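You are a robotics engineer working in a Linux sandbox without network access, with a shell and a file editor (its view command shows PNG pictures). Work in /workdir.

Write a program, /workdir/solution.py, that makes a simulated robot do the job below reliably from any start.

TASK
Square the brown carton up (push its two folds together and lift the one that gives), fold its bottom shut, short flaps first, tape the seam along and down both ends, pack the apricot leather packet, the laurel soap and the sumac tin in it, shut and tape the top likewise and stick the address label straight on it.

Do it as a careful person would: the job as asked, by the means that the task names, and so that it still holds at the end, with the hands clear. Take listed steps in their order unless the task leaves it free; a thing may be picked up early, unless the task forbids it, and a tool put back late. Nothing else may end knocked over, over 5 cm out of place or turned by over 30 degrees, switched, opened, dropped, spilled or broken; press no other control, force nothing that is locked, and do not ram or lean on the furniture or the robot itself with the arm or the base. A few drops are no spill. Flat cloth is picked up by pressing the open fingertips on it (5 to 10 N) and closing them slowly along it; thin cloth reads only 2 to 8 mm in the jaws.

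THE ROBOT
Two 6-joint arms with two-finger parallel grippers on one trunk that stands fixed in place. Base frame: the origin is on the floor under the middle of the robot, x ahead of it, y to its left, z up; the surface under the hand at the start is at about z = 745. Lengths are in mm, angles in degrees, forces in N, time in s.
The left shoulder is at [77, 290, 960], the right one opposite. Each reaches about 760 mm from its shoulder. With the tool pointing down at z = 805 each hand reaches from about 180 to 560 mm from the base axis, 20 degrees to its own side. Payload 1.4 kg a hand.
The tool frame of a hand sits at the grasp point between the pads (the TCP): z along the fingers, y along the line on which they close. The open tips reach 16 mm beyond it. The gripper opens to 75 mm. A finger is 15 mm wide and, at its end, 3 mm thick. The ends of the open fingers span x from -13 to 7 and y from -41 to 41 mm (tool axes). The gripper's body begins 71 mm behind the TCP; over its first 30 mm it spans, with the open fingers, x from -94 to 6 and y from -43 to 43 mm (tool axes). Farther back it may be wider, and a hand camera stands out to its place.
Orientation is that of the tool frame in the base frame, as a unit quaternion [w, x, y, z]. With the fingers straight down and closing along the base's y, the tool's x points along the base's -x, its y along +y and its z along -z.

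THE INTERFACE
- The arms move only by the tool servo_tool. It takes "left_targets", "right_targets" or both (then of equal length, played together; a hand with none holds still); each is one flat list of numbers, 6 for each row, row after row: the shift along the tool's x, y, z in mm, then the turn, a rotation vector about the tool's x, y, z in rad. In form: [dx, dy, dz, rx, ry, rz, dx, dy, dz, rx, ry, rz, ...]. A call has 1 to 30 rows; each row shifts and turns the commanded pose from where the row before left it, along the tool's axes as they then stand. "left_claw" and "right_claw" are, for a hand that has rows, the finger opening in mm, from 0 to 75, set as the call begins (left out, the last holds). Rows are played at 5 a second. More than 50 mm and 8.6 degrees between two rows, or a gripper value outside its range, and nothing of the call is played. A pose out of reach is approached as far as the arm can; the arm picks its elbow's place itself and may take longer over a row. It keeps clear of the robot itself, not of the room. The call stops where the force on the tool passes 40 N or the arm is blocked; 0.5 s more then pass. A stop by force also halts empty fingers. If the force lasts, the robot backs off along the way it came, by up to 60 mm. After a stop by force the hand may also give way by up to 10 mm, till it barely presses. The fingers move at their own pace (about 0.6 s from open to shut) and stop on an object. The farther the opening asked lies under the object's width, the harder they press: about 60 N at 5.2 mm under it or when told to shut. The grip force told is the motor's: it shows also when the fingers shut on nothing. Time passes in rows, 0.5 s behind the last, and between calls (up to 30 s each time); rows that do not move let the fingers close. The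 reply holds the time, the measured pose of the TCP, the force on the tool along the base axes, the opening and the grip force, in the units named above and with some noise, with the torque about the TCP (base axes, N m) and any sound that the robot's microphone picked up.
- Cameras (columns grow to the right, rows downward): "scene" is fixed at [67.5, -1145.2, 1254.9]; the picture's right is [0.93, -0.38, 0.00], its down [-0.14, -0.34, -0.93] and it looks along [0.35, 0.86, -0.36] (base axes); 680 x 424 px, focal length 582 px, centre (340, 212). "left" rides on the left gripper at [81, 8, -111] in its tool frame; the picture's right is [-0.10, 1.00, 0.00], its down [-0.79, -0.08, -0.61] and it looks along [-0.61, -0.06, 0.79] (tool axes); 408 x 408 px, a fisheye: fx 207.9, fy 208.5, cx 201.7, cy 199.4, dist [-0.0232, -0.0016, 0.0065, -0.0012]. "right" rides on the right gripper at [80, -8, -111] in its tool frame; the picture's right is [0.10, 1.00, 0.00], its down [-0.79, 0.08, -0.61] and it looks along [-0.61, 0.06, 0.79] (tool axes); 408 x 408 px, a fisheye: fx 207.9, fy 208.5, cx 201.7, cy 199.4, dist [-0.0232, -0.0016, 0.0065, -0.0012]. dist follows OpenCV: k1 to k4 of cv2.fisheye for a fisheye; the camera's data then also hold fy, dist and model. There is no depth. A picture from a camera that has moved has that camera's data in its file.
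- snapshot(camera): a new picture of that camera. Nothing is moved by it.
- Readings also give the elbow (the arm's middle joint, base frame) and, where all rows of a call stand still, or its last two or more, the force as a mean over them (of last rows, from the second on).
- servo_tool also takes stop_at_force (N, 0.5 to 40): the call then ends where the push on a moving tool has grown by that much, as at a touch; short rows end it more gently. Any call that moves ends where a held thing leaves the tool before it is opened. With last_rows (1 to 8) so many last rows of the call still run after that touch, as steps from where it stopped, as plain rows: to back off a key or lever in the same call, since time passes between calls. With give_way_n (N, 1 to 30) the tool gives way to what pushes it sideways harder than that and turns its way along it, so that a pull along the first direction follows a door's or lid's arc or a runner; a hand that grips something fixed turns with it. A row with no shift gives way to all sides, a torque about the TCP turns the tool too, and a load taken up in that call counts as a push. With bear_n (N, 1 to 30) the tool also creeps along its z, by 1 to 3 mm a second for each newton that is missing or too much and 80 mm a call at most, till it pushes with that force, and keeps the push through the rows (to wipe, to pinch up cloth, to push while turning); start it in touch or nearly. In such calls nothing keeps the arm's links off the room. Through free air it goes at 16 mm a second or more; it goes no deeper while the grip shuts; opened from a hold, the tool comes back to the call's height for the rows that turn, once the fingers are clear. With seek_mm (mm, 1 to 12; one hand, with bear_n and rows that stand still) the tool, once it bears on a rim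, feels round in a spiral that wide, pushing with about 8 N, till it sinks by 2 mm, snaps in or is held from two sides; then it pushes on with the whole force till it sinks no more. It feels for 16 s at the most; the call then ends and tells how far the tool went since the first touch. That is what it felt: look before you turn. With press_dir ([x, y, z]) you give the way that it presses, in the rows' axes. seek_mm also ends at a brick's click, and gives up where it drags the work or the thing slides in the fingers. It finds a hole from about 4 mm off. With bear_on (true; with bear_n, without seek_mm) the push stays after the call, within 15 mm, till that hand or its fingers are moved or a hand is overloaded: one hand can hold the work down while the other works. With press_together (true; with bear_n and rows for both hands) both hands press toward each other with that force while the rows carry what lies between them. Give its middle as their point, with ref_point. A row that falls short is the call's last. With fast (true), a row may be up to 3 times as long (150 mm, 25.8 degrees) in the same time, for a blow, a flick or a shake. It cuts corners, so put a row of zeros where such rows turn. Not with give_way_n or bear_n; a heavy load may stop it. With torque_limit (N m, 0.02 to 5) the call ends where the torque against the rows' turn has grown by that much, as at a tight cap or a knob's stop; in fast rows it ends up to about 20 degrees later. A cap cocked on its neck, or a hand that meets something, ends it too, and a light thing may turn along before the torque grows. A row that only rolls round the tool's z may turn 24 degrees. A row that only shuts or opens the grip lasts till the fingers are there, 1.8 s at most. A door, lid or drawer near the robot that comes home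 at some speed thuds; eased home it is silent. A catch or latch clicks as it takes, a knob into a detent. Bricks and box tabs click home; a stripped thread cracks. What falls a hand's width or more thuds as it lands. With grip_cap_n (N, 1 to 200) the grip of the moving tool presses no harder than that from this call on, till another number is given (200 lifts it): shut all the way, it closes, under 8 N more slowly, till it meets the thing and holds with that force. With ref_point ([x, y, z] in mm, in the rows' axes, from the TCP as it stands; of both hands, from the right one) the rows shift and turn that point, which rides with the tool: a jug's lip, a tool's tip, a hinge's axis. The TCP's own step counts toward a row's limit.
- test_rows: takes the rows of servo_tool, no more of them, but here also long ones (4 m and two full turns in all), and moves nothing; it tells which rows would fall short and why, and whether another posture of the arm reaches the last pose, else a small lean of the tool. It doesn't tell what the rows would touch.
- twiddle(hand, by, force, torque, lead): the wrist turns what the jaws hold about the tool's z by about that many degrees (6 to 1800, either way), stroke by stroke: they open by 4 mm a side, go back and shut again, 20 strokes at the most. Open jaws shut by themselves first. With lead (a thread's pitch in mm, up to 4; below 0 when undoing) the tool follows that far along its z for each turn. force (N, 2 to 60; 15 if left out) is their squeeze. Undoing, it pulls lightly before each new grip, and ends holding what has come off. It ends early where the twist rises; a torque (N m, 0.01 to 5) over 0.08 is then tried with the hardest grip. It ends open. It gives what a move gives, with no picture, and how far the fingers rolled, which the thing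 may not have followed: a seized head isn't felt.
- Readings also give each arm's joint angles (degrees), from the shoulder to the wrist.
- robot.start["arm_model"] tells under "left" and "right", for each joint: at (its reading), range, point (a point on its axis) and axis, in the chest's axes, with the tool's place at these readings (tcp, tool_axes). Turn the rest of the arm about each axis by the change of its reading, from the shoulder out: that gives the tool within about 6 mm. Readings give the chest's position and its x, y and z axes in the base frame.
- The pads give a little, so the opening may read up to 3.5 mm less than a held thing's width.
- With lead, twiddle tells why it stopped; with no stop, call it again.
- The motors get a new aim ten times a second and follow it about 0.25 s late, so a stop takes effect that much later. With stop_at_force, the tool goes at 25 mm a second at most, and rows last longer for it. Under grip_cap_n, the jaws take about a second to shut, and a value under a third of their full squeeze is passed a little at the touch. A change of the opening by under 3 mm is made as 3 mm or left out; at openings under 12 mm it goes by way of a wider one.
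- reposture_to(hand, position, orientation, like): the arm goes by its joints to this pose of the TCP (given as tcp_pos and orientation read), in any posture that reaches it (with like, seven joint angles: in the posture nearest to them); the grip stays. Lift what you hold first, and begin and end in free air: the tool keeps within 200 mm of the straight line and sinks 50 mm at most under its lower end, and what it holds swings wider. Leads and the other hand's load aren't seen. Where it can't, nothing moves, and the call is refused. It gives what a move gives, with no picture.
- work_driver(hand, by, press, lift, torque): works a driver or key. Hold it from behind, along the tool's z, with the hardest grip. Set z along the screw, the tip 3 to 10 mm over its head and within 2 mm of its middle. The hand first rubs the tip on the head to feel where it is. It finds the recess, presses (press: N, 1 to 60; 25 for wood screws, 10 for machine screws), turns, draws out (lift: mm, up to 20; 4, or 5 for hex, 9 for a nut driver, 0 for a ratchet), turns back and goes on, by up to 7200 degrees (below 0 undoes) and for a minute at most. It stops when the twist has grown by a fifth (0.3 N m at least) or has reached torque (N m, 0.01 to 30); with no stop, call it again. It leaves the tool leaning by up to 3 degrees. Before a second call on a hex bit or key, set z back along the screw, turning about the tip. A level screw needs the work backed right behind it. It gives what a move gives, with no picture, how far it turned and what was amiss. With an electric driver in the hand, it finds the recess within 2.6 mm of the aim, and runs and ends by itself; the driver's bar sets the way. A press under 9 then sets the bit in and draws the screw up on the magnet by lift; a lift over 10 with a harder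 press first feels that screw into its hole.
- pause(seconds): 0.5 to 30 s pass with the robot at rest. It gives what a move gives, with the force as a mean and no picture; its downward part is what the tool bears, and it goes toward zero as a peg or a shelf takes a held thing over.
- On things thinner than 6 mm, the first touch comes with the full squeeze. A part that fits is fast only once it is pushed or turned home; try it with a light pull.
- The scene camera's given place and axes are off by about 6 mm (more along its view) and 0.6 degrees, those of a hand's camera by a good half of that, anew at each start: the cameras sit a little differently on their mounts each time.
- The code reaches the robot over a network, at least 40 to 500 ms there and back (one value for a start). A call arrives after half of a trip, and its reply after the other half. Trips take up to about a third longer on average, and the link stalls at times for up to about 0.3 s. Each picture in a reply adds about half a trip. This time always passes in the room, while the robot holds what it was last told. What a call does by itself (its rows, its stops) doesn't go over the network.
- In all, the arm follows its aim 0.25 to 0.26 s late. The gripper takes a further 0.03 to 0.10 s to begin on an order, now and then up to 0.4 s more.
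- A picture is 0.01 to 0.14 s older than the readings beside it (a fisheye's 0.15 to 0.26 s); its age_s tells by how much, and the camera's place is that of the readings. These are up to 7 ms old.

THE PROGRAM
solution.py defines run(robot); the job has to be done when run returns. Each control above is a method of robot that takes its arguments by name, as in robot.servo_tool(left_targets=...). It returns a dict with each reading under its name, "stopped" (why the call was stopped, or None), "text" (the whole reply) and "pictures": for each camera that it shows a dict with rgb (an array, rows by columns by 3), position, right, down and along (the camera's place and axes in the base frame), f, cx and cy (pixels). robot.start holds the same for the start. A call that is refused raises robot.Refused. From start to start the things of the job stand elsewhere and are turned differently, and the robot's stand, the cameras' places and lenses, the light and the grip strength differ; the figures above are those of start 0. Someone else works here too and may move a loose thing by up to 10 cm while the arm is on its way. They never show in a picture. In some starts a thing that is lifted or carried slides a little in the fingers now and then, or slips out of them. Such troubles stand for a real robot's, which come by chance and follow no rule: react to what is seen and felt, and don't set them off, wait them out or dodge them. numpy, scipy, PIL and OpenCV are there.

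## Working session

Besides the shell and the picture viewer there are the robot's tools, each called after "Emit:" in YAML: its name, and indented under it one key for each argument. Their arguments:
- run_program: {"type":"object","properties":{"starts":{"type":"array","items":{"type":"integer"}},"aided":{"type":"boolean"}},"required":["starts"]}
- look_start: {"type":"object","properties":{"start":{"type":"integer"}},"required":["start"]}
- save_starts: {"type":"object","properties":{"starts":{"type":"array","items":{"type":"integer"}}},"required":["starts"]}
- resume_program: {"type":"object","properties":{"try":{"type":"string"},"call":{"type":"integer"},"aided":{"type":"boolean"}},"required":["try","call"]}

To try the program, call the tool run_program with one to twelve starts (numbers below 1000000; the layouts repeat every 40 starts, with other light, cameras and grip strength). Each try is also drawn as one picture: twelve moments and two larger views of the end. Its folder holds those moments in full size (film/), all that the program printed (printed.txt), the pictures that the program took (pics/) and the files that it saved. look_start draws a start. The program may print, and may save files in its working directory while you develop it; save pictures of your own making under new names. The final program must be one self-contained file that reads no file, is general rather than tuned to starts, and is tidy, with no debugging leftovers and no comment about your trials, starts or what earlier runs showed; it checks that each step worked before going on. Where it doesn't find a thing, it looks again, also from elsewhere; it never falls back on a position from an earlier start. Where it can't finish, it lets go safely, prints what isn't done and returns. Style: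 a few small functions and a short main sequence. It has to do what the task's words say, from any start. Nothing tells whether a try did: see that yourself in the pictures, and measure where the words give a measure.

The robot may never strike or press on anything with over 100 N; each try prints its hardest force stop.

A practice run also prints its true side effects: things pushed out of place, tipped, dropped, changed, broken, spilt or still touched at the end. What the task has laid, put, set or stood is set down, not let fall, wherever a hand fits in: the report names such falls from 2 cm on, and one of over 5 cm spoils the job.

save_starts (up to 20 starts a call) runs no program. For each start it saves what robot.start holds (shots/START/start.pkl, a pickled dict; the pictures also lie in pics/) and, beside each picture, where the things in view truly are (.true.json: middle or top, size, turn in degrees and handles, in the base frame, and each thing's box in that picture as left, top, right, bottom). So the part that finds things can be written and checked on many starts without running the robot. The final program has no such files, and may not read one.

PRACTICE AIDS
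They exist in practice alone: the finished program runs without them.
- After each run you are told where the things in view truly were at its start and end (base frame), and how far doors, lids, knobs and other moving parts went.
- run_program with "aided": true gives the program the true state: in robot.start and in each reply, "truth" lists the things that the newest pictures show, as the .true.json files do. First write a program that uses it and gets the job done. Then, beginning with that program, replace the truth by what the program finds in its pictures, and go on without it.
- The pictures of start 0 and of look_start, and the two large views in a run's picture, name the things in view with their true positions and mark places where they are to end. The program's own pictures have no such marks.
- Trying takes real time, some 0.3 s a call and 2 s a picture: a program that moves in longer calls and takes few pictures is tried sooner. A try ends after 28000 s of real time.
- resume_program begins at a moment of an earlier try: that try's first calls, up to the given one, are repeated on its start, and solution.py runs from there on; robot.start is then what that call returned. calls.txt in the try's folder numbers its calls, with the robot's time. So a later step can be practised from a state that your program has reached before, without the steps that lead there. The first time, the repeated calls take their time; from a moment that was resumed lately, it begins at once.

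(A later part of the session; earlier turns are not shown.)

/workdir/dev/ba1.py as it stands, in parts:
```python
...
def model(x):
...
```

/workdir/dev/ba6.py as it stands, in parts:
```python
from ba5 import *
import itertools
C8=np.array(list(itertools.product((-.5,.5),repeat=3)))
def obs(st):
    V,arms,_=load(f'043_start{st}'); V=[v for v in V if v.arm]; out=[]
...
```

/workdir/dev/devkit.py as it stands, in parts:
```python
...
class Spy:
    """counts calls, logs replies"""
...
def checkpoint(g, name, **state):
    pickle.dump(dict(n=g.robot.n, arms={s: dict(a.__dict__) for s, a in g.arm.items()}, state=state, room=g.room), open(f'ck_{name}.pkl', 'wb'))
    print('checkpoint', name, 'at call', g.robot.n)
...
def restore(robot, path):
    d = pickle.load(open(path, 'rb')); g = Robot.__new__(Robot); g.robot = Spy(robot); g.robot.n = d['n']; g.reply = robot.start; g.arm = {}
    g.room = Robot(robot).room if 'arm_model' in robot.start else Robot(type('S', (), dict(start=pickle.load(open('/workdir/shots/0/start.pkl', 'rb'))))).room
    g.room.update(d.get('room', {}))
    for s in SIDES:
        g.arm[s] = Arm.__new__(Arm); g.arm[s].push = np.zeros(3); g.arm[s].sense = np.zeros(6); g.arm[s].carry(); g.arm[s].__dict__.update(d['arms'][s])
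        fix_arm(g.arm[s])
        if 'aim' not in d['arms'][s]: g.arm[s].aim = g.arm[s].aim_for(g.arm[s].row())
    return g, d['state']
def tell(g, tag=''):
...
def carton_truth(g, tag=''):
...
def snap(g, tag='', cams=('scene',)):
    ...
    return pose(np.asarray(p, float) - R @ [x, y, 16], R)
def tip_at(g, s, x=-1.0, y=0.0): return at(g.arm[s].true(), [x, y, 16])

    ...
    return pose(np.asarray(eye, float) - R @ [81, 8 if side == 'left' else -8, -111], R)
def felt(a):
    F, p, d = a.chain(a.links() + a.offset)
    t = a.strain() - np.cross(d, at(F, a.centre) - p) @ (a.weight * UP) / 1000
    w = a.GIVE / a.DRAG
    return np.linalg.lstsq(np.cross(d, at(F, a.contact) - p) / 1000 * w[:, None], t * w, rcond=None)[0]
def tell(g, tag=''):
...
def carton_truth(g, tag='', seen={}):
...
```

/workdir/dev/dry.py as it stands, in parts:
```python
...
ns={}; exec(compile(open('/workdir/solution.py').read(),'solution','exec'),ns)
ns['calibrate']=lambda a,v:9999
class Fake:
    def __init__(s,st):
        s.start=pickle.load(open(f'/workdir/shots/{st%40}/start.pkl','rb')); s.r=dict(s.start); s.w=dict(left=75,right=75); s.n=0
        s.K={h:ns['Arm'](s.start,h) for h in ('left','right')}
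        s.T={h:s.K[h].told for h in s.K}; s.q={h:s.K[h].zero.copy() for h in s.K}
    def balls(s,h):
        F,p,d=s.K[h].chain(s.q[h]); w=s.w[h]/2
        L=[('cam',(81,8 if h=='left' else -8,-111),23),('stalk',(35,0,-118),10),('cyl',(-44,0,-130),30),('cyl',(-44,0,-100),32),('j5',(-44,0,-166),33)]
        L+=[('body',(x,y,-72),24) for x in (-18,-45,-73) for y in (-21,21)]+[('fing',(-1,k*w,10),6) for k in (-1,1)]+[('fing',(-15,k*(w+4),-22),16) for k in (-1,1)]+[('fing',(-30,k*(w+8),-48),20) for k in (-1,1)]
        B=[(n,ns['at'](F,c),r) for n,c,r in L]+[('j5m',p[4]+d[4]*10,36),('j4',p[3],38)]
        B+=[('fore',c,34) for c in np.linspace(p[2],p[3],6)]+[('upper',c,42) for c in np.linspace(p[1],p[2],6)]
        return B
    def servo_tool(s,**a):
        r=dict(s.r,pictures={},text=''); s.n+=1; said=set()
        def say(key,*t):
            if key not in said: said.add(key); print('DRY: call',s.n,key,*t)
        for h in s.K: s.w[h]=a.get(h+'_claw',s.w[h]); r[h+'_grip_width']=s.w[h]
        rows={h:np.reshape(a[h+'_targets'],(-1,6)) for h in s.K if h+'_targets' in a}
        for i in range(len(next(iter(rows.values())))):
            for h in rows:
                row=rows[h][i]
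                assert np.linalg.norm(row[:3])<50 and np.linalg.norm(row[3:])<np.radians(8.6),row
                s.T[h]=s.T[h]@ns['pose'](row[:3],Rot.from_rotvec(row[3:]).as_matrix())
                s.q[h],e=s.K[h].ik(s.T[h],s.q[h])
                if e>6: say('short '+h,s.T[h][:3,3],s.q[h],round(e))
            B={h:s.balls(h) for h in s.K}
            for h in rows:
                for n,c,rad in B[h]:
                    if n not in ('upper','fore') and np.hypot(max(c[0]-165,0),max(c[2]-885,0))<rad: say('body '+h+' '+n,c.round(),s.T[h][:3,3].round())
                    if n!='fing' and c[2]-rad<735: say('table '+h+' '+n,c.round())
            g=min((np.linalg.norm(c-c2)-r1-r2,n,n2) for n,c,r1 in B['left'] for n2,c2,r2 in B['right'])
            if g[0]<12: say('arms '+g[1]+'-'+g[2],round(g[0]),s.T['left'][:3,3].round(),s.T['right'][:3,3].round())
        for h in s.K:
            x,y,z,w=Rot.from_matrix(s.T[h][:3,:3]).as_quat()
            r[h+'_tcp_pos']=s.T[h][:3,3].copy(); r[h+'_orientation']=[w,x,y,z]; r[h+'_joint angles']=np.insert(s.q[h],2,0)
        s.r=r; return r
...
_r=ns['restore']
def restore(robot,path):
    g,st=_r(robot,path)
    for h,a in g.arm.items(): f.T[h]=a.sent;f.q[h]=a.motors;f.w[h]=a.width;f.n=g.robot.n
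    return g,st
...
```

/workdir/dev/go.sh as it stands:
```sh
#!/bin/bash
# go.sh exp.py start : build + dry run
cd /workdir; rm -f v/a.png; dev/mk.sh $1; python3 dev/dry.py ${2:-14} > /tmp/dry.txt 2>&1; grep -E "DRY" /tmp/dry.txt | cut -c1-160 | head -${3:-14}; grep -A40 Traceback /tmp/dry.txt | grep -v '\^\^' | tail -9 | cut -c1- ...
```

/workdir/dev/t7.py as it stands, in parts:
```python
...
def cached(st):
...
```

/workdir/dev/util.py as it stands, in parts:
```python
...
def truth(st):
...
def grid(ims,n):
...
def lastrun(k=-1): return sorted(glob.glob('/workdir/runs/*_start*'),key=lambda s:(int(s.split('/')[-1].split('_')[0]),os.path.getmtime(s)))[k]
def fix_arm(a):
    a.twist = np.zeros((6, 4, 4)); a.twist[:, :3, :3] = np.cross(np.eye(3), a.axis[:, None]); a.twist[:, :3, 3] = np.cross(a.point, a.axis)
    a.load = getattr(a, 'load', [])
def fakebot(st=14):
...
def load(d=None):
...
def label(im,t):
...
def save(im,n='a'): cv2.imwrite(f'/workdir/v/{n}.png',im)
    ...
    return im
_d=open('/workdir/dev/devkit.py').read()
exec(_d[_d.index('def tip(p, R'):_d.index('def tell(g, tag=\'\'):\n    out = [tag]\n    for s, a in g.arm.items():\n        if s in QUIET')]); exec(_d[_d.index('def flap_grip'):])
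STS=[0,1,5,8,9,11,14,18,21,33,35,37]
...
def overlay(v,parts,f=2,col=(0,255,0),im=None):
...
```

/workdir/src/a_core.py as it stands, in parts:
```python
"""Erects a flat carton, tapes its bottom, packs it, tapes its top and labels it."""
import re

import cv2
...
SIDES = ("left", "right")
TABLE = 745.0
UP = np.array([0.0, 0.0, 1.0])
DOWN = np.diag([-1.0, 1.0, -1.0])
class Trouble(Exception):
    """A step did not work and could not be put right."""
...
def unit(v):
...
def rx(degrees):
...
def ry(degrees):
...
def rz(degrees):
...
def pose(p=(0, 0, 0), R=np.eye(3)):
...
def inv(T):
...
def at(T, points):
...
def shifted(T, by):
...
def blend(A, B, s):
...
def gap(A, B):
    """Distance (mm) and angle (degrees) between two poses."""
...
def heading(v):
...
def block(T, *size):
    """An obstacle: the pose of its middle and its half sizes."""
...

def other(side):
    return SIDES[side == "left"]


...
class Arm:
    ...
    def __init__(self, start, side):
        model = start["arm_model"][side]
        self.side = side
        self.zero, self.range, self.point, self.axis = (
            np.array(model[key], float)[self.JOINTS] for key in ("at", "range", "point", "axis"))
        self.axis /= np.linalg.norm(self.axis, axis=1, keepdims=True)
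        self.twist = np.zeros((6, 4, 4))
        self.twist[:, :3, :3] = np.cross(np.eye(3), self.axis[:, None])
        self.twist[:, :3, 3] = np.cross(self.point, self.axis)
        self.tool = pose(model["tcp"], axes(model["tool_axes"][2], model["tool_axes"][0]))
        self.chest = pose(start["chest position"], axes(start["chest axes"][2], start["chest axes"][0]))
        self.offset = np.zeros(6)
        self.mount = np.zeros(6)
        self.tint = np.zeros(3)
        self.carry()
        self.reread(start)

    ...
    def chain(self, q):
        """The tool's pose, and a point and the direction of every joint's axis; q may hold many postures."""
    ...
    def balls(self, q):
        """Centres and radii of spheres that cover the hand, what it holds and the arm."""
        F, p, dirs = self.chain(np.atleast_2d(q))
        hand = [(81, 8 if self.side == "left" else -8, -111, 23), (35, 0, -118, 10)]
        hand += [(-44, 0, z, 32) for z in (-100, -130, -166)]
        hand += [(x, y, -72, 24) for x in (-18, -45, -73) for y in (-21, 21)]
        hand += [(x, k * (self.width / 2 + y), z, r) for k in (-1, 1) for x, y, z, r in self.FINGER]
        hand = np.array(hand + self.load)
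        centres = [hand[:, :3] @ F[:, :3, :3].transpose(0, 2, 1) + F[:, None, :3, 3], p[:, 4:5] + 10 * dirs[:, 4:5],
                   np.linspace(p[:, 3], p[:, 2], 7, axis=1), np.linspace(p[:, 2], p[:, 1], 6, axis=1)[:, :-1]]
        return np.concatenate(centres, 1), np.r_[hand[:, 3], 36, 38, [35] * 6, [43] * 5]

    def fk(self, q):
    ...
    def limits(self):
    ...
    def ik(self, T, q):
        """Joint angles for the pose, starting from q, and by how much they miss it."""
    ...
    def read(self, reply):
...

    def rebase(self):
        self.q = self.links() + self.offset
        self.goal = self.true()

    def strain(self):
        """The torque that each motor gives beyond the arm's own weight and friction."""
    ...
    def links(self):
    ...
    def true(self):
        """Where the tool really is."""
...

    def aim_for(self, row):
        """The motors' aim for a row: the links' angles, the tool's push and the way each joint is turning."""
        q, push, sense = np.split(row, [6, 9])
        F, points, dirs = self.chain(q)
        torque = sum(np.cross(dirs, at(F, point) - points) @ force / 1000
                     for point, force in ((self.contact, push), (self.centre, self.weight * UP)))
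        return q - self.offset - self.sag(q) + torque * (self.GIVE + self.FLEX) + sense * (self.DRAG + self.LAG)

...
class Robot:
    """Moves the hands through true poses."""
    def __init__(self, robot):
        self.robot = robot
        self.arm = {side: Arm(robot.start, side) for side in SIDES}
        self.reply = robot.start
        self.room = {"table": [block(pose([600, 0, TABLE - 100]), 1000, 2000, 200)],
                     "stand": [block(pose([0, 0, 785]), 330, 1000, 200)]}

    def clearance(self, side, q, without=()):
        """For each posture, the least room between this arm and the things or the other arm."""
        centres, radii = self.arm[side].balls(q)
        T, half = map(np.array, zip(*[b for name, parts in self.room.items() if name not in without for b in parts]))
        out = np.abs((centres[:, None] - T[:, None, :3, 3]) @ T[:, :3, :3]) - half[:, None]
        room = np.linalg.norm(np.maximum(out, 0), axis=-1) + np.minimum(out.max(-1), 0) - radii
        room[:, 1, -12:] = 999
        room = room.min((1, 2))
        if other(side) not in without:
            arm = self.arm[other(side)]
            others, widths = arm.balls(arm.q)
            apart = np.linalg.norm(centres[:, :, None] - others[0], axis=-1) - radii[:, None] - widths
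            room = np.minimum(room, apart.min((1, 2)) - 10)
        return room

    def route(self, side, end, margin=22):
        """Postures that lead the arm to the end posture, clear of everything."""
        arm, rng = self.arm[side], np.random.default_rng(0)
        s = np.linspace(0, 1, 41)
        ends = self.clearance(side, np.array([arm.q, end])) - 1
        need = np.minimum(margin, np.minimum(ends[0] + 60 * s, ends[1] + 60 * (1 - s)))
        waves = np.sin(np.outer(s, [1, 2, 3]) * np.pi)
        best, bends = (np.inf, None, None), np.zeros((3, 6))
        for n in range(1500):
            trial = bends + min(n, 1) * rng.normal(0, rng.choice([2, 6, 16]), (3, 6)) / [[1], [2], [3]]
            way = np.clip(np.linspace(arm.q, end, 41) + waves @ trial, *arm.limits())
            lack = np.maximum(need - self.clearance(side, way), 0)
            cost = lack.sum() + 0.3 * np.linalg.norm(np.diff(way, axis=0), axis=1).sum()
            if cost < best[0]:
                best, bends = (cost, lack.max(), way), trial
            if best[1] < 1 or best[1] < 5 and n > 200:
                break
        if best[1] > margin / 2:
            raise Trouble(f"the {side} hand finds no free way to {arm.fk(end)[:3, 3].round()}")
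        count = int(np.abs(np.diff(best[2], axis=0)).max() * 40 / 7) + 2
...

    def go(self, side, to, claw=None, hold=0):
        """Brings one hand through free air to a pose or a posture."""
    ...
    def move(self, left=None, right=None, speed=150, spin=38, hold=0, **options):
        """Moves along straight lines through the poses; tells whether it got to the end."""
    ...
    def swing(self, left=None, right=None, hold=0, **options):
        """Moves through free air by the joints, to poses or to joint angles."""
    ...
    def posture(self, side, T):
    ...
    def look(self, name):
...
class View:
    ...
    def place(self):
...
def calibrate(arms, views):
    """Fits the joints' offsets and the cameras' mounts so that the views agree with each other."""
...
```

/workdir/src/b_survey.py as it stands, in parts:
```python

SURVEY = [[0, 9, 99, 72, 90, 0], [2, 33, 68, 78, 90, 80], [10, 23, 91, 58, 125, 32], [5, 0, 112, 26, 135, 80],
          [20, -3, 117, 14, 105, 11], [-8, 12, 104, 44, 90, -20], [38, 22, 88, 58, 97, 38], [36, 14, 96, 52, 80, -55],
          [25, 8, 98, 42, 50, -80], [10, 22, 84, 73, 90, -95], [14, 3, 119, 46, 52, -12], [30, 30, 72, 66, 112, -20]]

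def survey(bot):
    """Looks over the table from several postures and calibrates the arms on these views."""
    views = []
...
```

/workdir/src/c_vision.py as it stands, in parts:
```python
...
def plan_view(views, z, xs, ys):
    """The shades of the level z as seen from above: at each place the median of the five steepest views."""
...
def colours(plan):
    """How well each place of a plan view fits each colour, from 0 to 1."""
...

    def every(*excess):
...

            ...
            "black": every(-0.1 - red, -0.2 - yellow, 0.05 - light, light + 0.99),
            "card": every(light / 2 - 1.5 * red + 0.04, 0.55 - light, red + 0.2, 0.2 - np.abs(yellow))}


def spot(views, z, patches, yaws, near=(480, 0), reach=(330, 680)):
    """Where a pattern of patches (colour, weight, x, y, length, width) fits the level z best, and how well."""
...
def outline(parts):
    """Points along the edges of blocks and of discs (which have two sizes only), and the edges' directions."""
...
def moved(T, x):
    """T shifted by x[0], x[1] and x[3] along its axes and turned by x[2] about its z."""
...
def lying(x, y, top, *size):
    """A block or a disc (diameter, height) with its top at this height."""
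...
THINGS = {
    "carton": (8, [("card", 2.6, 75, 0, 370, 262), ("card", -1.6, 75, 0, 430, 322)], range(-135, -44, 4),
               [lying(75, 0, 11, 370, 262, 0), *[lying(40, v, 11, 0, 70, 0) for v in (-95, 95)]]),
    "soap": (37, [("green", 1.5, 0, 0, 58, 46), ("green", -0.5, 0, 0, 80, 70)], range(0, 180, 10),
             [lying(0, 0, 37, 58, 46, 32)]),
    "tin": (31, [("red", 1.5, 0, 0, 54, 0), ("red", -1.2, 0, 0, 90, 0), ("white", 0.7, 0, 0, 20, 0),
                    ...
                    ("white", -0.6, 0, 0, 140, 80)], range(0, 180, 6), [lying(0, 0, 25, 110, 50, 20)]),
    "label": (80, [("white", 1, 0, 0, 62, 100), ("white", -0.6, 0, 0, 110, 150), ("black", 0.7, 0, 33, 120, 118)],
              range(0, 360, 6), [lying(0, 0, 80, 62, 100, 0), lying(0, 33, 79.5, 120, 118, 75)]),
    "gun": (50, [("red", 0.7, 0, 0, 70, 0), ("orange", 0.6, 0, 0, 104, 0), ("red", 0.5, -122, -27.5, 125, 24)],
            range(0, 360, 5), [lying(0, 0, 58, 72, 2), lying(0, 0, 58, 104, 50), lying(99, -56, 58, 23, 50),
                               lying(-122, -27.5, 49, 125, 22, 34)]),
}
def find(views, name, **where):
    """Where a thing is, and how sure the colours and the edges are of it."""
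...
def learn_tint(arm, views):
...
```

View /workdir/v/a.png

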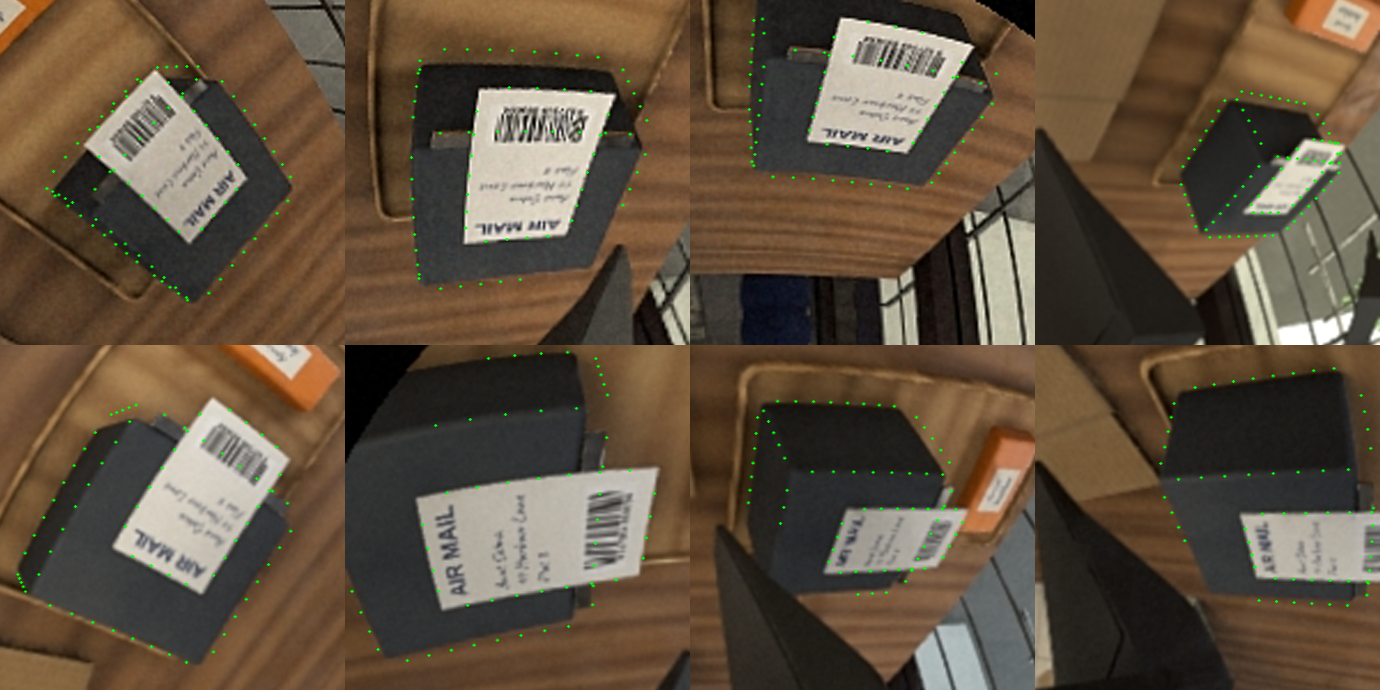

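```bash
cd /workdir
cd dev; python3 - <<'E'
s=open('../src/c_vision.py').read()
s=s.replace("lying(0, 33, 79.5, 120, 118, 75)","lying(0, 37, 79.5, 120, 110, 75)").replace('("black", 0.7, 0, 33, 120, 118)','("black", 0.7, 0, 37, 120, 110)')
s=s.replace('''[lying(0, 0, 58, 72, 2), lying(0, 0, 58, 104, 50), lying(99, -56, 58, 23, 50),
                               lying(-122, -27.5, 49, 125, 22, 34)]),''','''[lying(0, 0, 59, 72, 2), lying(0, 0, 59, 104, 50), lying(103, -59, 60, 23, 50),
                               lying(-123, -27.5, 49, 125, 22, 34)]),
    "stand": (15, [("white", 1, 25, 0, 50, 340), ("white", -1, -25, 0, 50, 340)], range(-36, 37, 6), []),''')
s=s.replace('''            "card": every(''','''            "wood": every(red + 0.12, yellow + 0.18),
            "card": every(''')
open('../src/c_vision.py','w').write(s)
E
cat > t11.py <<'E'
from t7 import *
for st in STS:
    H,arms,T,n=cached(st); ys=np.arange(300,900,4.); w=colours(plan_view(H,745,np.arange(280,700,8.),ys))['wood'].mean(0)
    e=ys[np.argmax(np.cumsum(w-.3))]
    s,P=spot(H,760,*THINGS['stand'][1:3],near=(690,0),reach=(170,450))
    print(st,'edge',e,[(k[13:],t['centre']) for k,t in T.items() if 'door' in k],'card',round(s,2),P[:2,3],round(heading(P[:3,0])))
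for st in range(40):
    d=[t['centre'][1] for k,t in truth(st).items() if 'door' in k]
    if d: print(st,d[0],round(truth(st).get('address label',{}).get('centre',[0,0])[1]),end=' | ')
E
python3 t11.py
```

```text
0 edge 452.0 [('left sash', [589.0, 541.0, 1107.0])] card 0.61 [676. -86.] 0
1 edge 580.0 [] card 0.59 [632. 190.] 12
5 edge 476.0 [('left sash', [589.0, 541.0, 1107.0])] card 0.63 [ 688. -118.] 12
8 edge 472.0 [('left sash', [539.0, 541.0, 1107.0])] card 0.57 [648. -38.] -6
9 edge 604.0 [] card 0.64 [712. 118.] -6
11 edge 612.0 [] card 0.69 [700. -14.] 12
14 edge 464.0 [('left sash', [589.0, 541.0, 1107.0])] card 0.73 [692. -62.] -12
18 edge 464.0 [('left sash', [589.0, 541.0, 1107.0])] card 0.65 [ 676. -210.] 6
21 edge 624.0 [] card 0.55 [684. 118.] 0
33 edge 564.0 [] card 0.62 [652. -54.] 6
35 edge 664.0 [] card 0.65 [732. 274.] 6
37 edge 728.0 [] card 0.6 [704. 162.] -6
5 541.0 275 | 16 541.0 330 | 24 541.0 340 | 39 541.0 292 | 
```

```bash
cd /workdir; python3 - <<'E'
s=open('src/a_core.py').read()
a=s.index("    def clearance(self"); b=s.index("    def route(self")
s=s[:a]+'''    def spaces(self, points, without=()):
        """The distance of each point from the nearest thing in the room."""
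        T, half = map(np.array, zip(*[b for name, parts in self.room.items() if name not in without for b in parts]))
        out = np.abs((points.reshape(-1, 3) - T[:, None, :3, 3]) @ T[:, :3, :3]) - half[:, None]
        apart = np.linalg.norm(np.maximum(out, 0), axis=-1) + np.minimum(out.max(-1), 0)
        return apart.min(0).reshape(points.shape[:-1])

    def clearance(self, side, q, without=()):
        """For each posture, the least room between this arm and the things or the other arm."""
        centres, radii = self.arm[side].balls(q)
        room = (self.spaces(centres, without) - radii).min(1)
        if other(side) not in without:
            arm = self.arm[other(side)]
            others, widths = arm.balls(arm.q)
            apart = np.linalg.norm(centres[:, :, None] - others[0], axis=-1) - radii[:, None] - widths
            room = np.minimum(room, apart.min((1, 2)) - 10)
        return room

    def ease(self, side, poses, without=()):
        """How well the hand gets through the poses: its least room in mm, less where joints near their limits."""
        arm = self.arm[side]
        try:
            rows = [self.posture(side, poses[0])]
        except Trouble:
            return -999
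        for T in poses[1:]:
            q, miss = arm.ik(T, rows[-1])
            if miss > 3:
                return -999
            rows.append(q)
        low, high = arm.limits()
        return min(self.clearance(side, np.array(rows), without).min(), 3 * np.minimum(rows - low, high - rows).min())

    def choose(self, side, ways, without=(), enough=20, least=0):
        """The first of the ways (lists of poses) that has room enough, else the one with the most."""
        best = (least, None)
        for way in ways:
            best = max(best, (self.ease(side, way, without), way), key=lambda pair: pair[0])
            if best[0] >= enough:
                break
        if best[1] is None:
            raise Trouble(f"the {side} hand has no room to work")
        return best[1]

'''+s[b:]
s=s.replace('''        self.room = {"table": [block(pose([600, 0, TABLE - 100]), 1000, 2000, 200)],
                     "stand": [block(pose([0, 0, 785]), 330, 1000, 200)]}
''','''        self.known = {}
        self.room = {"table": [block(pose([600, 0, TABLE - 100]), 1000, 2000, 200)],
                     "trunk": [block(pose([0, 0, 785]), 330, 1000, 200)]}
''')
s=s.replace('''                   np.linspace(p[:, 3], p[:, 2], 7, axis=1), np.linspace(p[:, 2], p[:, 1], 6, axis=1)[:, :-1]]
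        return np.concatenate(centres, 1), np.r_[hand[:, 3], 36, 38, [35] * 6, [43] * 5]''','''                   np.linspace(p[:, 3], p[:, 2], 7, axis=1), np.linspace(p[:, 2], p[:, 1], 6, axis=1)[:, :4]]
        return np.concatenate(centres, 1), np.r_[hand[:, 3], 36, 38, [35] * 6, [43] * 4]''')
s=s.replace('''

def other(side):''','''

def hand(bearing, tilt, roll=0):
    """A hand that points down, is rolled, and is then tilted to point toward the bearing."""
    return rz(bearing) @ ry(-tilt) @ rz(roll) @ DOWN


def tip(p, R, x=-1.0, y=0.0):
    """The pose of a hand whose fingertips are at p."""
    return pose(np.asarray(p, float) - R @ [x, y, 16], R)


def back(T, distance):
    return T @ pose([0, 0, -distance])


def other(side):''')
s=s.replace('''    def aim_for(self, row):''','''    def felt(self):
        """The force that the hand exerts, from how far its motors lag."""
        F, points, dirs = self.chain(self.links() + self.offset)
        torque = self.strain() - np.cross(dirs, at(F, self.centre) - points) @ (self.weight * UP) / 1000
        trust = self.GIVE / self.DRAG
        levers = np.cross(dirs, at(F, self.contact) - points) / 1000
        return np.linalg.lstsq(levers * trust[:, None], torque * trust, rcond=None)[0]

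    def bearing(self, p):
        """The direction in which a place lies from this arm's shoulder."""
        return heading(np.asarray(p)[:2] - self.point[0, :2])

    def aim_for(self, row):''')
open('src/a_core.py','w').write(s)

d=open('dev/devkit.py').read()
import re
def cut(d,start,end): a=d.index(start); b=d.index(end,a); return d[:a]+d[b:]
d=cut(d,"def tip(p, R","def tip_at")
d=cut(d,"def felt(a):","def tell")
d=d.replace("felt(a)","a.felt()")
d=d[:d.index("def flap_grip")]
d=d.replace("room=g.room)","room=g.room, known=g.known)").replace("    g.room.update(d.get('room', {}))\n","    g.room.update(d.get('room', {})); g.known = d.get('known', {})\n")
d+='''_fit = fit
def fit(views, model, spread):
    x, q = _fit(views, model, spread); FITS.append(([v.n for v in views], model(x), model(0 * x)))
    if VERBOSE: print('      fit', [v.n for v in views][-4:], x, round(q, 2))
    return x, q
FITS = []; VERBOSE = True
_dump = dump
def dump(g):
    _dump(g); pickle.dump(FITS, open('fits.pkl', 'wb'))
def stages(robot, *steps, ck=None):
    global VERBOSE
    g = restore(robot, f'/workdir/runs/{ck}.pkl')[0] if ck else Robot(Spy(robot))
    try:
        for step in steps:
            VERBOSE = step is not survey
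            step(g); checkpoint(g, step.__name__); tell(g); carton_truth(g)
    except Trouble as e:
        print('TROUBLE', e); snap(g, 'trouble')
    finally: dump(g)
'''
open('dev/devkit.py','w').write(d)
u=open('dev/util.py').read()
a=u.index("_d=open("); b=u.index("STS=")
u=u[:a]+u[b:]
u+='''
def showfits(run=None,sel=None,f=1.,n=4,maxv=4):
    d=lastrun() if run is None else sorted(glob.glob('/workdir/runs/'+run+'*'))[0]
    V={v.n:v for v in load(d)[0]}; F=pickle.load(open(d+'/fits.pkl','rb')); ims=[]
    for i in (range(len(F)) if sel is None else sel):
        for k in F[i][0][:maxv]: ims.append(label(overlay(V[k],F[i][1],f)[:int(330*f)],f'{i}:{k}'))
    save(grid(ims,n))
'''
open('dev/util.py','w').write(u)
E
git init -q 2>/dev/null; printf 'runs\nshots\nv\npics\nstart0\n' > .gitignore; git add -A >/dev/null 2>&1; git commit -qm ctx5 2>&1 | tail -1
mv src/b_survey.py src/d_survey.py; python3 - <<'E'
s=open('/workdir/src/d_survey.py').read()
s=s[:s.index('def survey')].replace("\n\nSURVEY","\n\n# ---------------------------------------------------------------- looking\n\nSURVEY")+'''def note(bot, name, T):
    """Remembers where a thing lies and keeps the arms off it."""
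    bot.known[name] = T
    parts = [block(P, *(2 * half[[0, 0, 1]] if len(half) == 2 else 2 * half)) for P, half in THINGS[name][3]]
    if name == "gun":
        parts.append(block(pose([65, -25, 34], rz(-40)), 100, 40, 52))
    bot.room[name] = [(T @ P, half) for P, half in parts]


def peek(bot, side, target, distance=270, rolls=(0, 40, -40, 80, -80)):
    """Takes a picture of a place from as steeply above as the hand can get."""
    def ways():
        for far, tilt, roll in itertools.product((1, 1.25, 1.5), (0, 15, 30, 45), rolls):
            R = hand(bot.arm[side].bearing(target), tilt, roll)
            yield [pose(target - R @ (far * distance * unit([-0.26, 0, 0.96]) + [81, 0, -111]), R)]

    bot.go(side, bot.choose(side, ways(), enough=30, least=15)[0], hold=2)
    return bot.look(side)


def survey(bot):
    """Looks over the table from many postures, calibrates the arms on these views and finds the things."""
    views = []
    for k in range(len(SURVEY)):
        bot.swing(left=SURVEY[k - 4], right=SURVEY[k], hold=2)
        views += [bot.look(side) for side in SIDES]
    if calibrate(list(bot.arm.values()), views) < 300:
        raise Trouble("the cameras' pictures do not agree")
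    for arm in bot.arm.values():
        learn_tint(arm, views)
    found = {name: find(views, name)[0] for name in ("carton", "gun", "label", *ITEMS)}
    level = np.median([T[2, 3] for T in found.values()])
    for arm in bot.arm.values():
        arm.lift(TABLE - level)
    for view in views:
        view.place()
    for name, T in found.items():
        note(bot, name, pose([*T[:2, 3], TABLE], T[:3, :3]))
    survey_room(bot, views)


def survey_room(bot, views):
    """Notes the trays, the stand with the instructions and the wall beside the table."""
    bot.room["trays"] = [block(bot.known["gun"] @ pose([-21, 37, 6]), 340, 250, 12),
                         block(bot.known["label"] @ pose([0, -42, 6]), 180, 300, 12)]
    stand = spot(views, TABLE + 15, *THINGS["stand"][1:3], near=(690, 0), reach=(170, 450))[1]
    bot.room["stand"] = [block(stand @ pose([0, 0, 0], ry(12)) @ pose([70, 0, 150]), 160, 440, 330)]
    ys = np.arange(300, 900, 4.0)
    wood = colours(plan_view(views, TABLE, np.arange(280, 700, 8.0), ys))["wood"].mean(0)
    bot.room["wall"] = [block(pose([400, ys[np.cumsum(wood - 0.3).argmax()] + 145, 1000]), 1600, 200, 1200)]
'''
s=s.replace("SURVEY = [",'ITEMS = ("packet", "soap", "tin")\nSURVEY = [')
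open('/workdir/src/d_survey.py','w').write(s)
s=open('/workdir/src/a_core.py').read()
s=s.replace("import re\n","import itertools\nimport re\n")
s=s.replace('''        self.mount = np.zeros(6)
''','''        self.mount = np.zeros(6)
        self.rise = 0.0
''')
s=s.replace('''    def rebase(self):''','''    def lift(self, by):
        """Raises the frame in which true poses are told."""
        self.rise += by
        self.rebase()

    def rebase(self):''')
open('/workdir/src/a_core.py','w').write(s)
E
grep -n "chest\|self.told\|\.fk(" src/a_core.py
```

```text
bash: line 456: git: command not found
142:        self.chest = pose(start["chest position"], axes(start["chest axes"][2], start["chest axes"][0]))
158:        frames = [self.chest @ links[..., 0, :, :]]
209:        self.told = pose(reply[self.side + "_tcp_pos"], Rotation.from_quat([x, y, z, w]).as_matrix())
217:        self.sent, self.aim, self.push, self.sense = self.told, self.motors, np.zeros(3), np.zeros(6)
238:        return self.fk(self.links() + self.offset) @ inv(self.fk(self.motors)) @ self.told
261:        return self.fk(self.aim_for(row))
340:            raise Trouble(f"the {side} hand finds no free way to {arm.fk(end)[:3, 3].round()}")
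431:                arm.goal, arm.aim = arm.fk(arm.q), arm.aim_for(row)
466:            self.on_tool = inv(arm.fk(arm.motors)) @ self.T
470:        self.hand = self.arm.fk(self.q + self.arm.offset)
```

```bash
cd /workdir; rm -f .gitignore; python3 - <<'E'
s=open('src/a_core.py').read()
s=s.replace('''        self.rise += by
''','''        self.rise += by
        self.chest, self.told, self.sent = (shifted(T, by * UP) for T in (self.chest, self.told, self.sent))
''')
s=s.replace('''pose(reply[self.side + "_tcp_pos"], Rotation''','''pose(reply[self.side + "_tcp_pos"] + self.rise * UP, Rotation''')
s=s.replace("self.on_tool = inv(arm.fk(arm.motors)) @ self.T","self.on_tool = inv(arm.fk(arm.motors)) @ shifted(self.T, arm.rise * UP)")
open('src/a_core.py','w').write(s)
for f in ('dev/util.py','dev/devkit.py'):
    s=open(f).read(); s=s.replace("    a.load = getattr(a, 'load', [])","    a.load = getattr(a, 'load', []); a.rise = getattr(a, 'rise', 0.); a.tint = getattr(a, 'tint', np.array([.24, .36, 4.58]))"); open(f,'w').write(s)
E
cat > src/e_carton.py <<'E'


# ---------------------------------------------------------------- the carton's shape

# The carton's frame lies in its middle: x along the long walls, z toward the end that is worked on.
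WALLS = ("far", "near", "left", "right")
BOARD = 3.6
FINGERS = np.array([(x, k * y, z) for z in np.linspace(16, -58, 16) for k in (-1, 1)
                    for thick in [np.interp(z, [-58, -30, -10, 16], [22, 15, 5, 3])]
                    for x, y in ((5, thick), (z - 22, min(thick, 6)), (max(z - 22, -25), thick))])


def wall(B, name, corner=90.0):
    """A frame in the middle of a wall's inner face, with y outward; corner is the angle between the walls."""
    half = B @ pose(R=rz(180 * (name in ("near", "right"))))
    if name in ("left", "right"):
        return half @ pose(rz(corner) @ [75, 0, 0])
    return half @ pose([110, 0, 0], rz(corner - 180))


def flap(B, name, angle, corner=90.0, end=1):
    """A frame on a flap's outer face at its hinge, with y outward and z along the flap; 90 degrees is shut."""
    hinge = 55.5 if name in ("left", "right") else 52
    return wall(B, name, corner) @ pose(R=ry(90 - 90 * end)) @ pose([0, 0, hinge], rx(angle)) @ pose([0, BOARD, 0])


def panels(B, upper, lower, corner=90.0):
    """The four walls and the eight flaps, at these angles, as blocks."""
    sizes = (150, 150, 220, 220)
    parts = [block(wall(B, name, corner) @ pose([0, BOARD / 2, 0]), size + 4, BOARD, 111 if size > 200 else 104)
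             for name, size in zip(WALLS, sizes)]
    return parts + [block(flap(B, name, angle, corner, end) @ pose([0, -BOARD / 2, 37.5]), size - 6, BOARD, 75)
                    for end, angles in ((1, upper), (-1, lower)) for name, size, angle in zip(WALLS, sizes, angles)]


def tube(C, corner):
    """The frame of a carton that lies on its front wall, whose frame is C."""
    return C @ pose([0, 0, BOARD], rx(90)) @ pose(rz(corner) @ [75, 0, 0])


def touching(F, R, radius, along=0.0):
    """The pose of a shut hand that rests on the flap F with its tips this far from the hinge."""
    points = (FINGERS - [-1, 0, 16]) @ (F[:3, :3].T @ R).T
    return tip(at(F, [along, -points[points[:, 2] + radius < 77, 1].min(), radius]), R)
E
cat > src/f_square.py <<'E'


# ---------------------------------------------------------------- squaring the carton up

def facing(C, bearing, tilt, roll=0):
    """A hand's orientation, with its bearing counted from the way the lying carton's top points."""
    return C[:3, :3] @ hand(90 + bearing, tilt, roll)


def see_flat(bot):
    C = bot.known["carton"]
    views = [peek(bot, side, at(C, [u, -20, 0]), 300) for side, u in zip(SIDES, (-30, 190))]
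    C, score, quality = find(views, "carton", near=C[:2, 3], reach=(330, 400))
    if score < 0.8 or quality < 0.35:
        raise Trouble("the flat carton is not to be seen")
    note(bot, "carton", pose([*C[:2, 3], TABLE], C[:3, :3]))
    return bot.known["carton"]


def roomy_place(bot, C):
    """The place near C where the flat carton lies within easy reach and has room beside its folds."""
    rim = outline([lying(75, 0, 10, 370, 262, 0)])[0]
    folds = [[-124, 0, 10], [-140, 0, 80], [275, 0, 10], [290, 0, 70]]
    best = (-np.inf, C)
    for x, dy, yaw in itertools.product(range(440, 521, 10), range(-90, 91, 10), range(-105, -74, 5)):
        T = pose([x, C[1, 3] + dy, TABLE], rz(yaw))
        room = bot.spaces(at(T, np.vstack([folds, rim])), ("table", "carton"))
        score = min(room[4:].min(), 12) * 3 + np.minimum(room[:4], [22, 50, 22, 50]).sum()
        score -= 0.2 * abs(x - 480) + 0.5 * abs(yaw + 90) + 0.03 * abs(T[1, 3] - 40)
        score -= max(325 - at(T, [125, -143, 0])[0], 0)
        best = max(best, (score, T), key=lambda pair: pair[0])
    return best[1]


def slide_flat(bot, C, to):
    """Presses on the flat carton with both hands and slides it."""
    def hands(T, z):
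        return {side: tip(at(T, [u, -20, z]), hand(bot.arm[side].bearing(at(C, [u, 0, 0])) / 2, 20))
                for side, u in zip(SIDES, (-30, 190))}

    for side, T in hands(C, 50).items():
        bot.go(side, T, 50)
    bot.move(**hands(C, 11), speed=60)
    bot.move(**hands(C, 11), left_push=-4 * UP, right_push=-4 * UP, hold=1)
    ways = {side: hands(to, 0)[side][:3, 3] - T[:3, 3] for side, T in hands(C, 0).items()}
    drag = {side + "_push": 3.2 * way / max(np.linalg.norm(way), 15) - 4 * UP for side, way in ways.items()}
    bot.move(**hands(blend(C, to, 0.15), 11), **drag, speed=30)
    bot.move(**hands(to, 11), speed=40, hold=2)
    bot.move(**hands(to, 11), left_push=0 * UP, right_push=0 * UP, hold=1)
    bot.move(**hands(to, 60))
    note(bot, "carton", to)


def lay_out(bot):
    """Slides the flat carton to where both hands can work on it."""
    to = roomy_place(bot, bot.known["carton"])
    for _ in range(3):
        C = see_flat(bot)
        off, turned = gap(C, to)
        if off < 12 and turned < 4:
            return
        slide_flat(bot, C, to)
    see_flat(bot)


def pinch_back_flap(bot, C):
    """Hooks a finger under the upper long flap where it overhangs, pinches it and bends it up."""
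    def hook(v, z, opening=28, tilt=48):
        R = facing(C, 15, tilt, -90)
        return tip(at(C, [125, v, z]), R, y=-np.sign(R[2, 1]) * (opening / 2 + 1.5))

    def press(z):
        return tip(at(C, [70, 5, z]), facing(C, -25, 25))

    right = bot.arm["right"]
    bot.go("left", press(50), 50)
    bot.go("right", hook(-143, 45), 28)
    bot.move(left=press(22), right=hook(-143, 12))
    bot.move(left=press(9), right=hook(-143, -2), speed=30)
    bot.move(left=press(9), right=hook(-143, -2), left_push=-20 * UP, right_push=-2 * UP, hold=2)
    z = right.true()[2, 3] - hook(-143, 0)[2, 3]
    bot.move(right=hook(-142, z + 2), right_push=0 * UP, speed=20)
    bot.move(right=hook(-126, z + 2), speed=20)
    bot.move(right=hook(-123, z + 7), right_push=6 * C[:3, 1], speed=10)
    bot.move(right=hook(-123, z + 12, 4), right_claw=0, right_push=4 * C[:3, 1] + 2 * UP, speed=15, hold=3)
    print("z", z, "width", right.width)
    for angle in (15, 30, 45, 60):
        along, normal = rx(-angle) @ [0, -1, 0], C[:3, :3] @ rx(-angle) @ UP
        bot.move(right=hook(-55.5 + 68 * along[1], z + 6 + 68 * along[2], 4, min(48, 90 - angle)),
                 right_push=5 * normal, speed=15)
    return z


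def crack_open(bot):
    """Lifts the upper wall by its flap, so that the folds are no longer dead flat."""
    def grip(depth, corner=0):
        p = [125, -55.5, z + 9] + rx(-44) @ [0, -depth, 0] + ry(-corner) @ [150, 0, 0] - [150, 0, 0]
        return tip(at(C, p), facing(C, 5, 46, -90))

    def fold(height):
        return tip(at(C, [-104, -40, height]), C[:3, :3] @ rz(90) @ rx(-25) @ hand(0, 10))

    C = bot.known["carton"]
    z = pinch_back_flap(bot, C)
    bot.move(right=grip(68), right_push=0 * UP, speed=20)
    bot.grip("right", 14)
    bot.move(right=grip(40), speed=30)
    print("deep", bot.grip("right", 0))
    bot.move(left=back(bot.arm["left"].goal, 30), left_push=0 * UP, left_claw=0)
    bot.move(left=[fold(40), fold(15)])
    bot.move(left=fold(5), left_push=-6 * UP, speed=30)
    for corner in (15, 30, 48):
        bot.move(right=grip(40, corner), right_push=2 * C[:3, :3] @ ry(-corner) @ UP, speed=30)
    snap(bot, "lifted")
    bot.move(right=grip(40, 18), right_push=0 * UP, speed=40)
    bot.grip("right", 30)
    bot.move(right=back(bot.arm["right"].goal, 50), left=fold(60), left_push=0 * UP, speed=60)
    see_tube(bot, C, 7)


def see_tube(bot, C, corner, spread=8):
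    """Measures where the carton lies on its front wall, how far it is open and how far its flap is bent."""
    def model(x):
        return panels(tube(moved(C, x), corner + x[4]), (0, 0, -29 + x[5], 0), (0, 0, 0, 0), corner + x[4])

    bot.room["carton"] = model(np.zeros(6))
    views = [peek(bot, side, at(tube(C, corner), [u, 0, 90]), 300) for side, u in zip(SIDES, (-60, 60))]
    x, quality = fit(views, model, (spread, spread, spread / 2, 2, spread / 2, 8))
    bot.known.update(carton=moved(C, x * [1, 1, 1, 0, 0, 0]), corner=corner + x[4], bent=-29 + x[5])
    bot.room["carton"] = model(x)
    return quality


def push_folds(bot):
    """Pushes the two folds together and lifts the right one over, far enough for the walls to stay square."""
    def left(u, z, lean):
        return tip(at(C, [u, 0, z]), C[:3, :3] @ ry(-lean) @ hand(90, 10))

    def right(corner, lean, slide=0.0):
        R = C[:3, :3] @ ry(lean) @ hand(90, 15)
        return pose(at(C, [110 + slide, 5, BOARD + 2] + ry(-corner) @ [150, 0, 0] + ry(-corner) @ [0, 0, -BOARD]
                       * np.array([1, 0, 0])) - R @ [-1, 4.5, -2], R)

    C, start = bot.known["carton"], bot.known["corner"]
    bot.go("left", left(-126, 40, 5), 0)
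    bot.go("right", shifted(right(start, 10, 14), 45 * UP), 0)
    bot.move(left=left(-124, 0, 5), right=right(start, 10, 12), speed=40)
    bot.move(left=left(-114, 1, 5), right=right(start, 10), speed=20)
    for corner, force, lean, over in ((start + 2, 7, 5, 10), (20, 9, 5, 12), (40, 7, 5, 18), (65, 5.3, 15, 28),
                                      (92, 4.7, 35, 38)):
        push = force * C[:3, :3] @ unit(ry(-corner) @ [150, 0, 0] + [220, 0, 0])
        slide = 130 * (1 - np.cos(np.radians(corner))) * (corner > 30)
        bot.move(left=left(slide - 114, 1 if corner < 30 else 4, lean), right=right(corner, over, slide),
                 left_push=push * [1, 1, 0], right_push=-push, speed=40)
        snap(bot, corner)
    bot.move(left=left(slide - 114, 4, 35), right=right(96, 40, slide), left_push=0 * UP,
             right_push=-3.5 * C[:3, 0] - 8 * UP, speed=10)
    bot.move(left=[left(slide - 150, 50, 35), left(slide - 270, 190, 25)])
    for corner, side, down in ((110, 1.8, 8), (130, 1, 7), (148, 0, 6)):
        bot.move(right=right(corner, 40, slide), right_push=-side * C[:3, 0] - down * UP, speed=40, hold=2)
    snap(bot, "over")
    bot.move(right=[right(corner, 40, slide) for corner in (130, 110, 90)], right_push=0 * UP, speed=60)
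    bot.move(right=shifted(right(90, 30, slide + 30), 30 * UP))
    see_tube(bot, C @ pose([slide - 10, 0, 0]), 89, 12)
E
cat > dev/e27.py <<'E'
def run(robot): stages(robot, survey, lay_out, crack_open, push_folds)
E
python3 - <<'E'
s=open('/workdir/dev/dry.py').read()
s=s.replace("ns['calibrate']=lambda a,v:9999\n","""ns['calibrate']=lambda a,v:9999
ST=int(sys.argv[1])%40
def _truth():
    T={}
    for c in ('scene','left','right'):
        for t in json.load(open(f'/workdir/shots/{ST}/pics/000_{c}.true.json'))['things']: T[t['name']]=t
    P=lambda t,o=(0,0,0):ns['pose']([*t.get('centre',t.get('top'))[:2],745],ns['rz'](t['yaw']))@ns['pose'](o)
    return dict(carton=P(T['brown carton inside'],[0,50,0]),gun=P(T['red tape gun'],[23,7,0]) if 'red tape gun' in T else P(T['laurel soap'])@ns['pose']([0,0,0],ns['rz'](86))@ns['pose']([87,-120,0]),label=P(T['address label']),soap=P(T['laurel soap']),tin=P(T['sumac tin']),packet=P(T['apricot leather packet']))
TR=_truth(); BOT=[]
_init=ns['Robot'].__init__
def init(s,r): _init(s,r); BOT.append(s)
ns['Robot'].__init__=init
ns['find']=lambda views,name,**k:(BOT[-1].known.get(name,TR[name]),1.2,.6)
ns['_fit']=lambda views,model,spread:(np.zeros(len(spread)),.6)
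ns['learn_tint']=lambda *a:None
ns['spot']=lambda *a,**k:(1,ns['pose']([max(TR['carton'][0,3]+190,660),TR['carton'][1,3]-75,745]))
_sr=ns['survey_room']
def sr(bot,views):
    _sr(bot,views[:1]); bot.room['wall']=[ns['block'](ns['pose']([400,max(470,TR['label'][1,3]+120,TR['packet'][1,3]+60)+145,1000]),1600,200,1200)]
ns['survey_room']=sr
""")
s=s.replace("    g,st=_r(robot,path)\n","    g,st=_r(robot,path); BOT.append(g)\n")
s=s.replace("            g=min((np.linalg.norm(c-c2)","""            for h in rows:
                cen,rr=s.K[h].balls(s.q[h])
                for name in BOT[-1].room:
                    if name in ('table','trunk','carton') or name in getattr(BOT[-1],'skip',()): continue
                    d=(BOT[-1].spaces(cen,[n for n in BOT[-1].room if n!=name])-rr).min()
                    if d<0: say('room '+h+' '+name,round(d),s.T[h][:3,3].round())
            g=min((np.linalg.norm(c-c2)""")
s=s.replace("r[h+'_grip_width']=s.w[h]","r[h+'_grip_width']=s.K[h].width=s.w[h]")
open('/workdir/dev/dry.py','w').write(s)
E
sed -i 's/grep -E "DRY"/grep -E "DRY|TROUBLE"/' dev/go.sh; time dev/go.sh dev/e27.py 14 30; tail -5 /tmp/dry.txt
```

```text
DRY: call 27 arms j5m-body -8 [480. -73. 840.] [ 478. -209.  927.]
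DRY: call 28 arms j5m-body -36 [487. -96. 816.] [ 478. -209.  927.]
DRY: call 29 arms j5m-body -30 [487. -96. 816.] [ 477. -208.  919.]
DRY: call 29 arms cyl-body -9 [487. -96. 816.] [ 466. -201.  874.]
DRY: call 29 arms body-body -11 [487. -96. 816.] [ 449. -188.  834.]
DRY: call 29 arms fing-body 12 [487. -96. 816.] [ 422. -169.  801.]
DRY: call 32 table left body [416. -65. 741.]
DRY: call 47 room left label -1 [421.  89. 760.]
DRY: call 53 room left label -3 [421.  91. 767.]
built
101 92 l [475. -55. 771.] e[ -2. -19.   9.] a4 P[-0.   0.6  0.3] w0 r [ 498. -254.  888.] e[-8. 14. -8.] a4 P[ 0.2  0.3 -0.5] w0
107 over l [465. 119. 953.] e[1. 2. 4.] a1 P[ 0.2 -0.7 -0.8] w0 r [ 481. -155.  794.] e[-14. -10. -31.] a6 P[-0.2 -0.6  1.1] w0
      fit [111, 113] [0. 0. 0. 0. 0. 0.] 0.6
checkpoint push_folds at call 113
113  l [368. -61. 994.] e[-0. -0. -2.] a0 P[0.  0.1 0.6] w0 r [ 364. -227.  998.] e[-0. -0.  1.] a0 P[-0.2 -0.   0.3] w0
real	0m4.947s
user	0m4.705s
sys	0m0.182s
```

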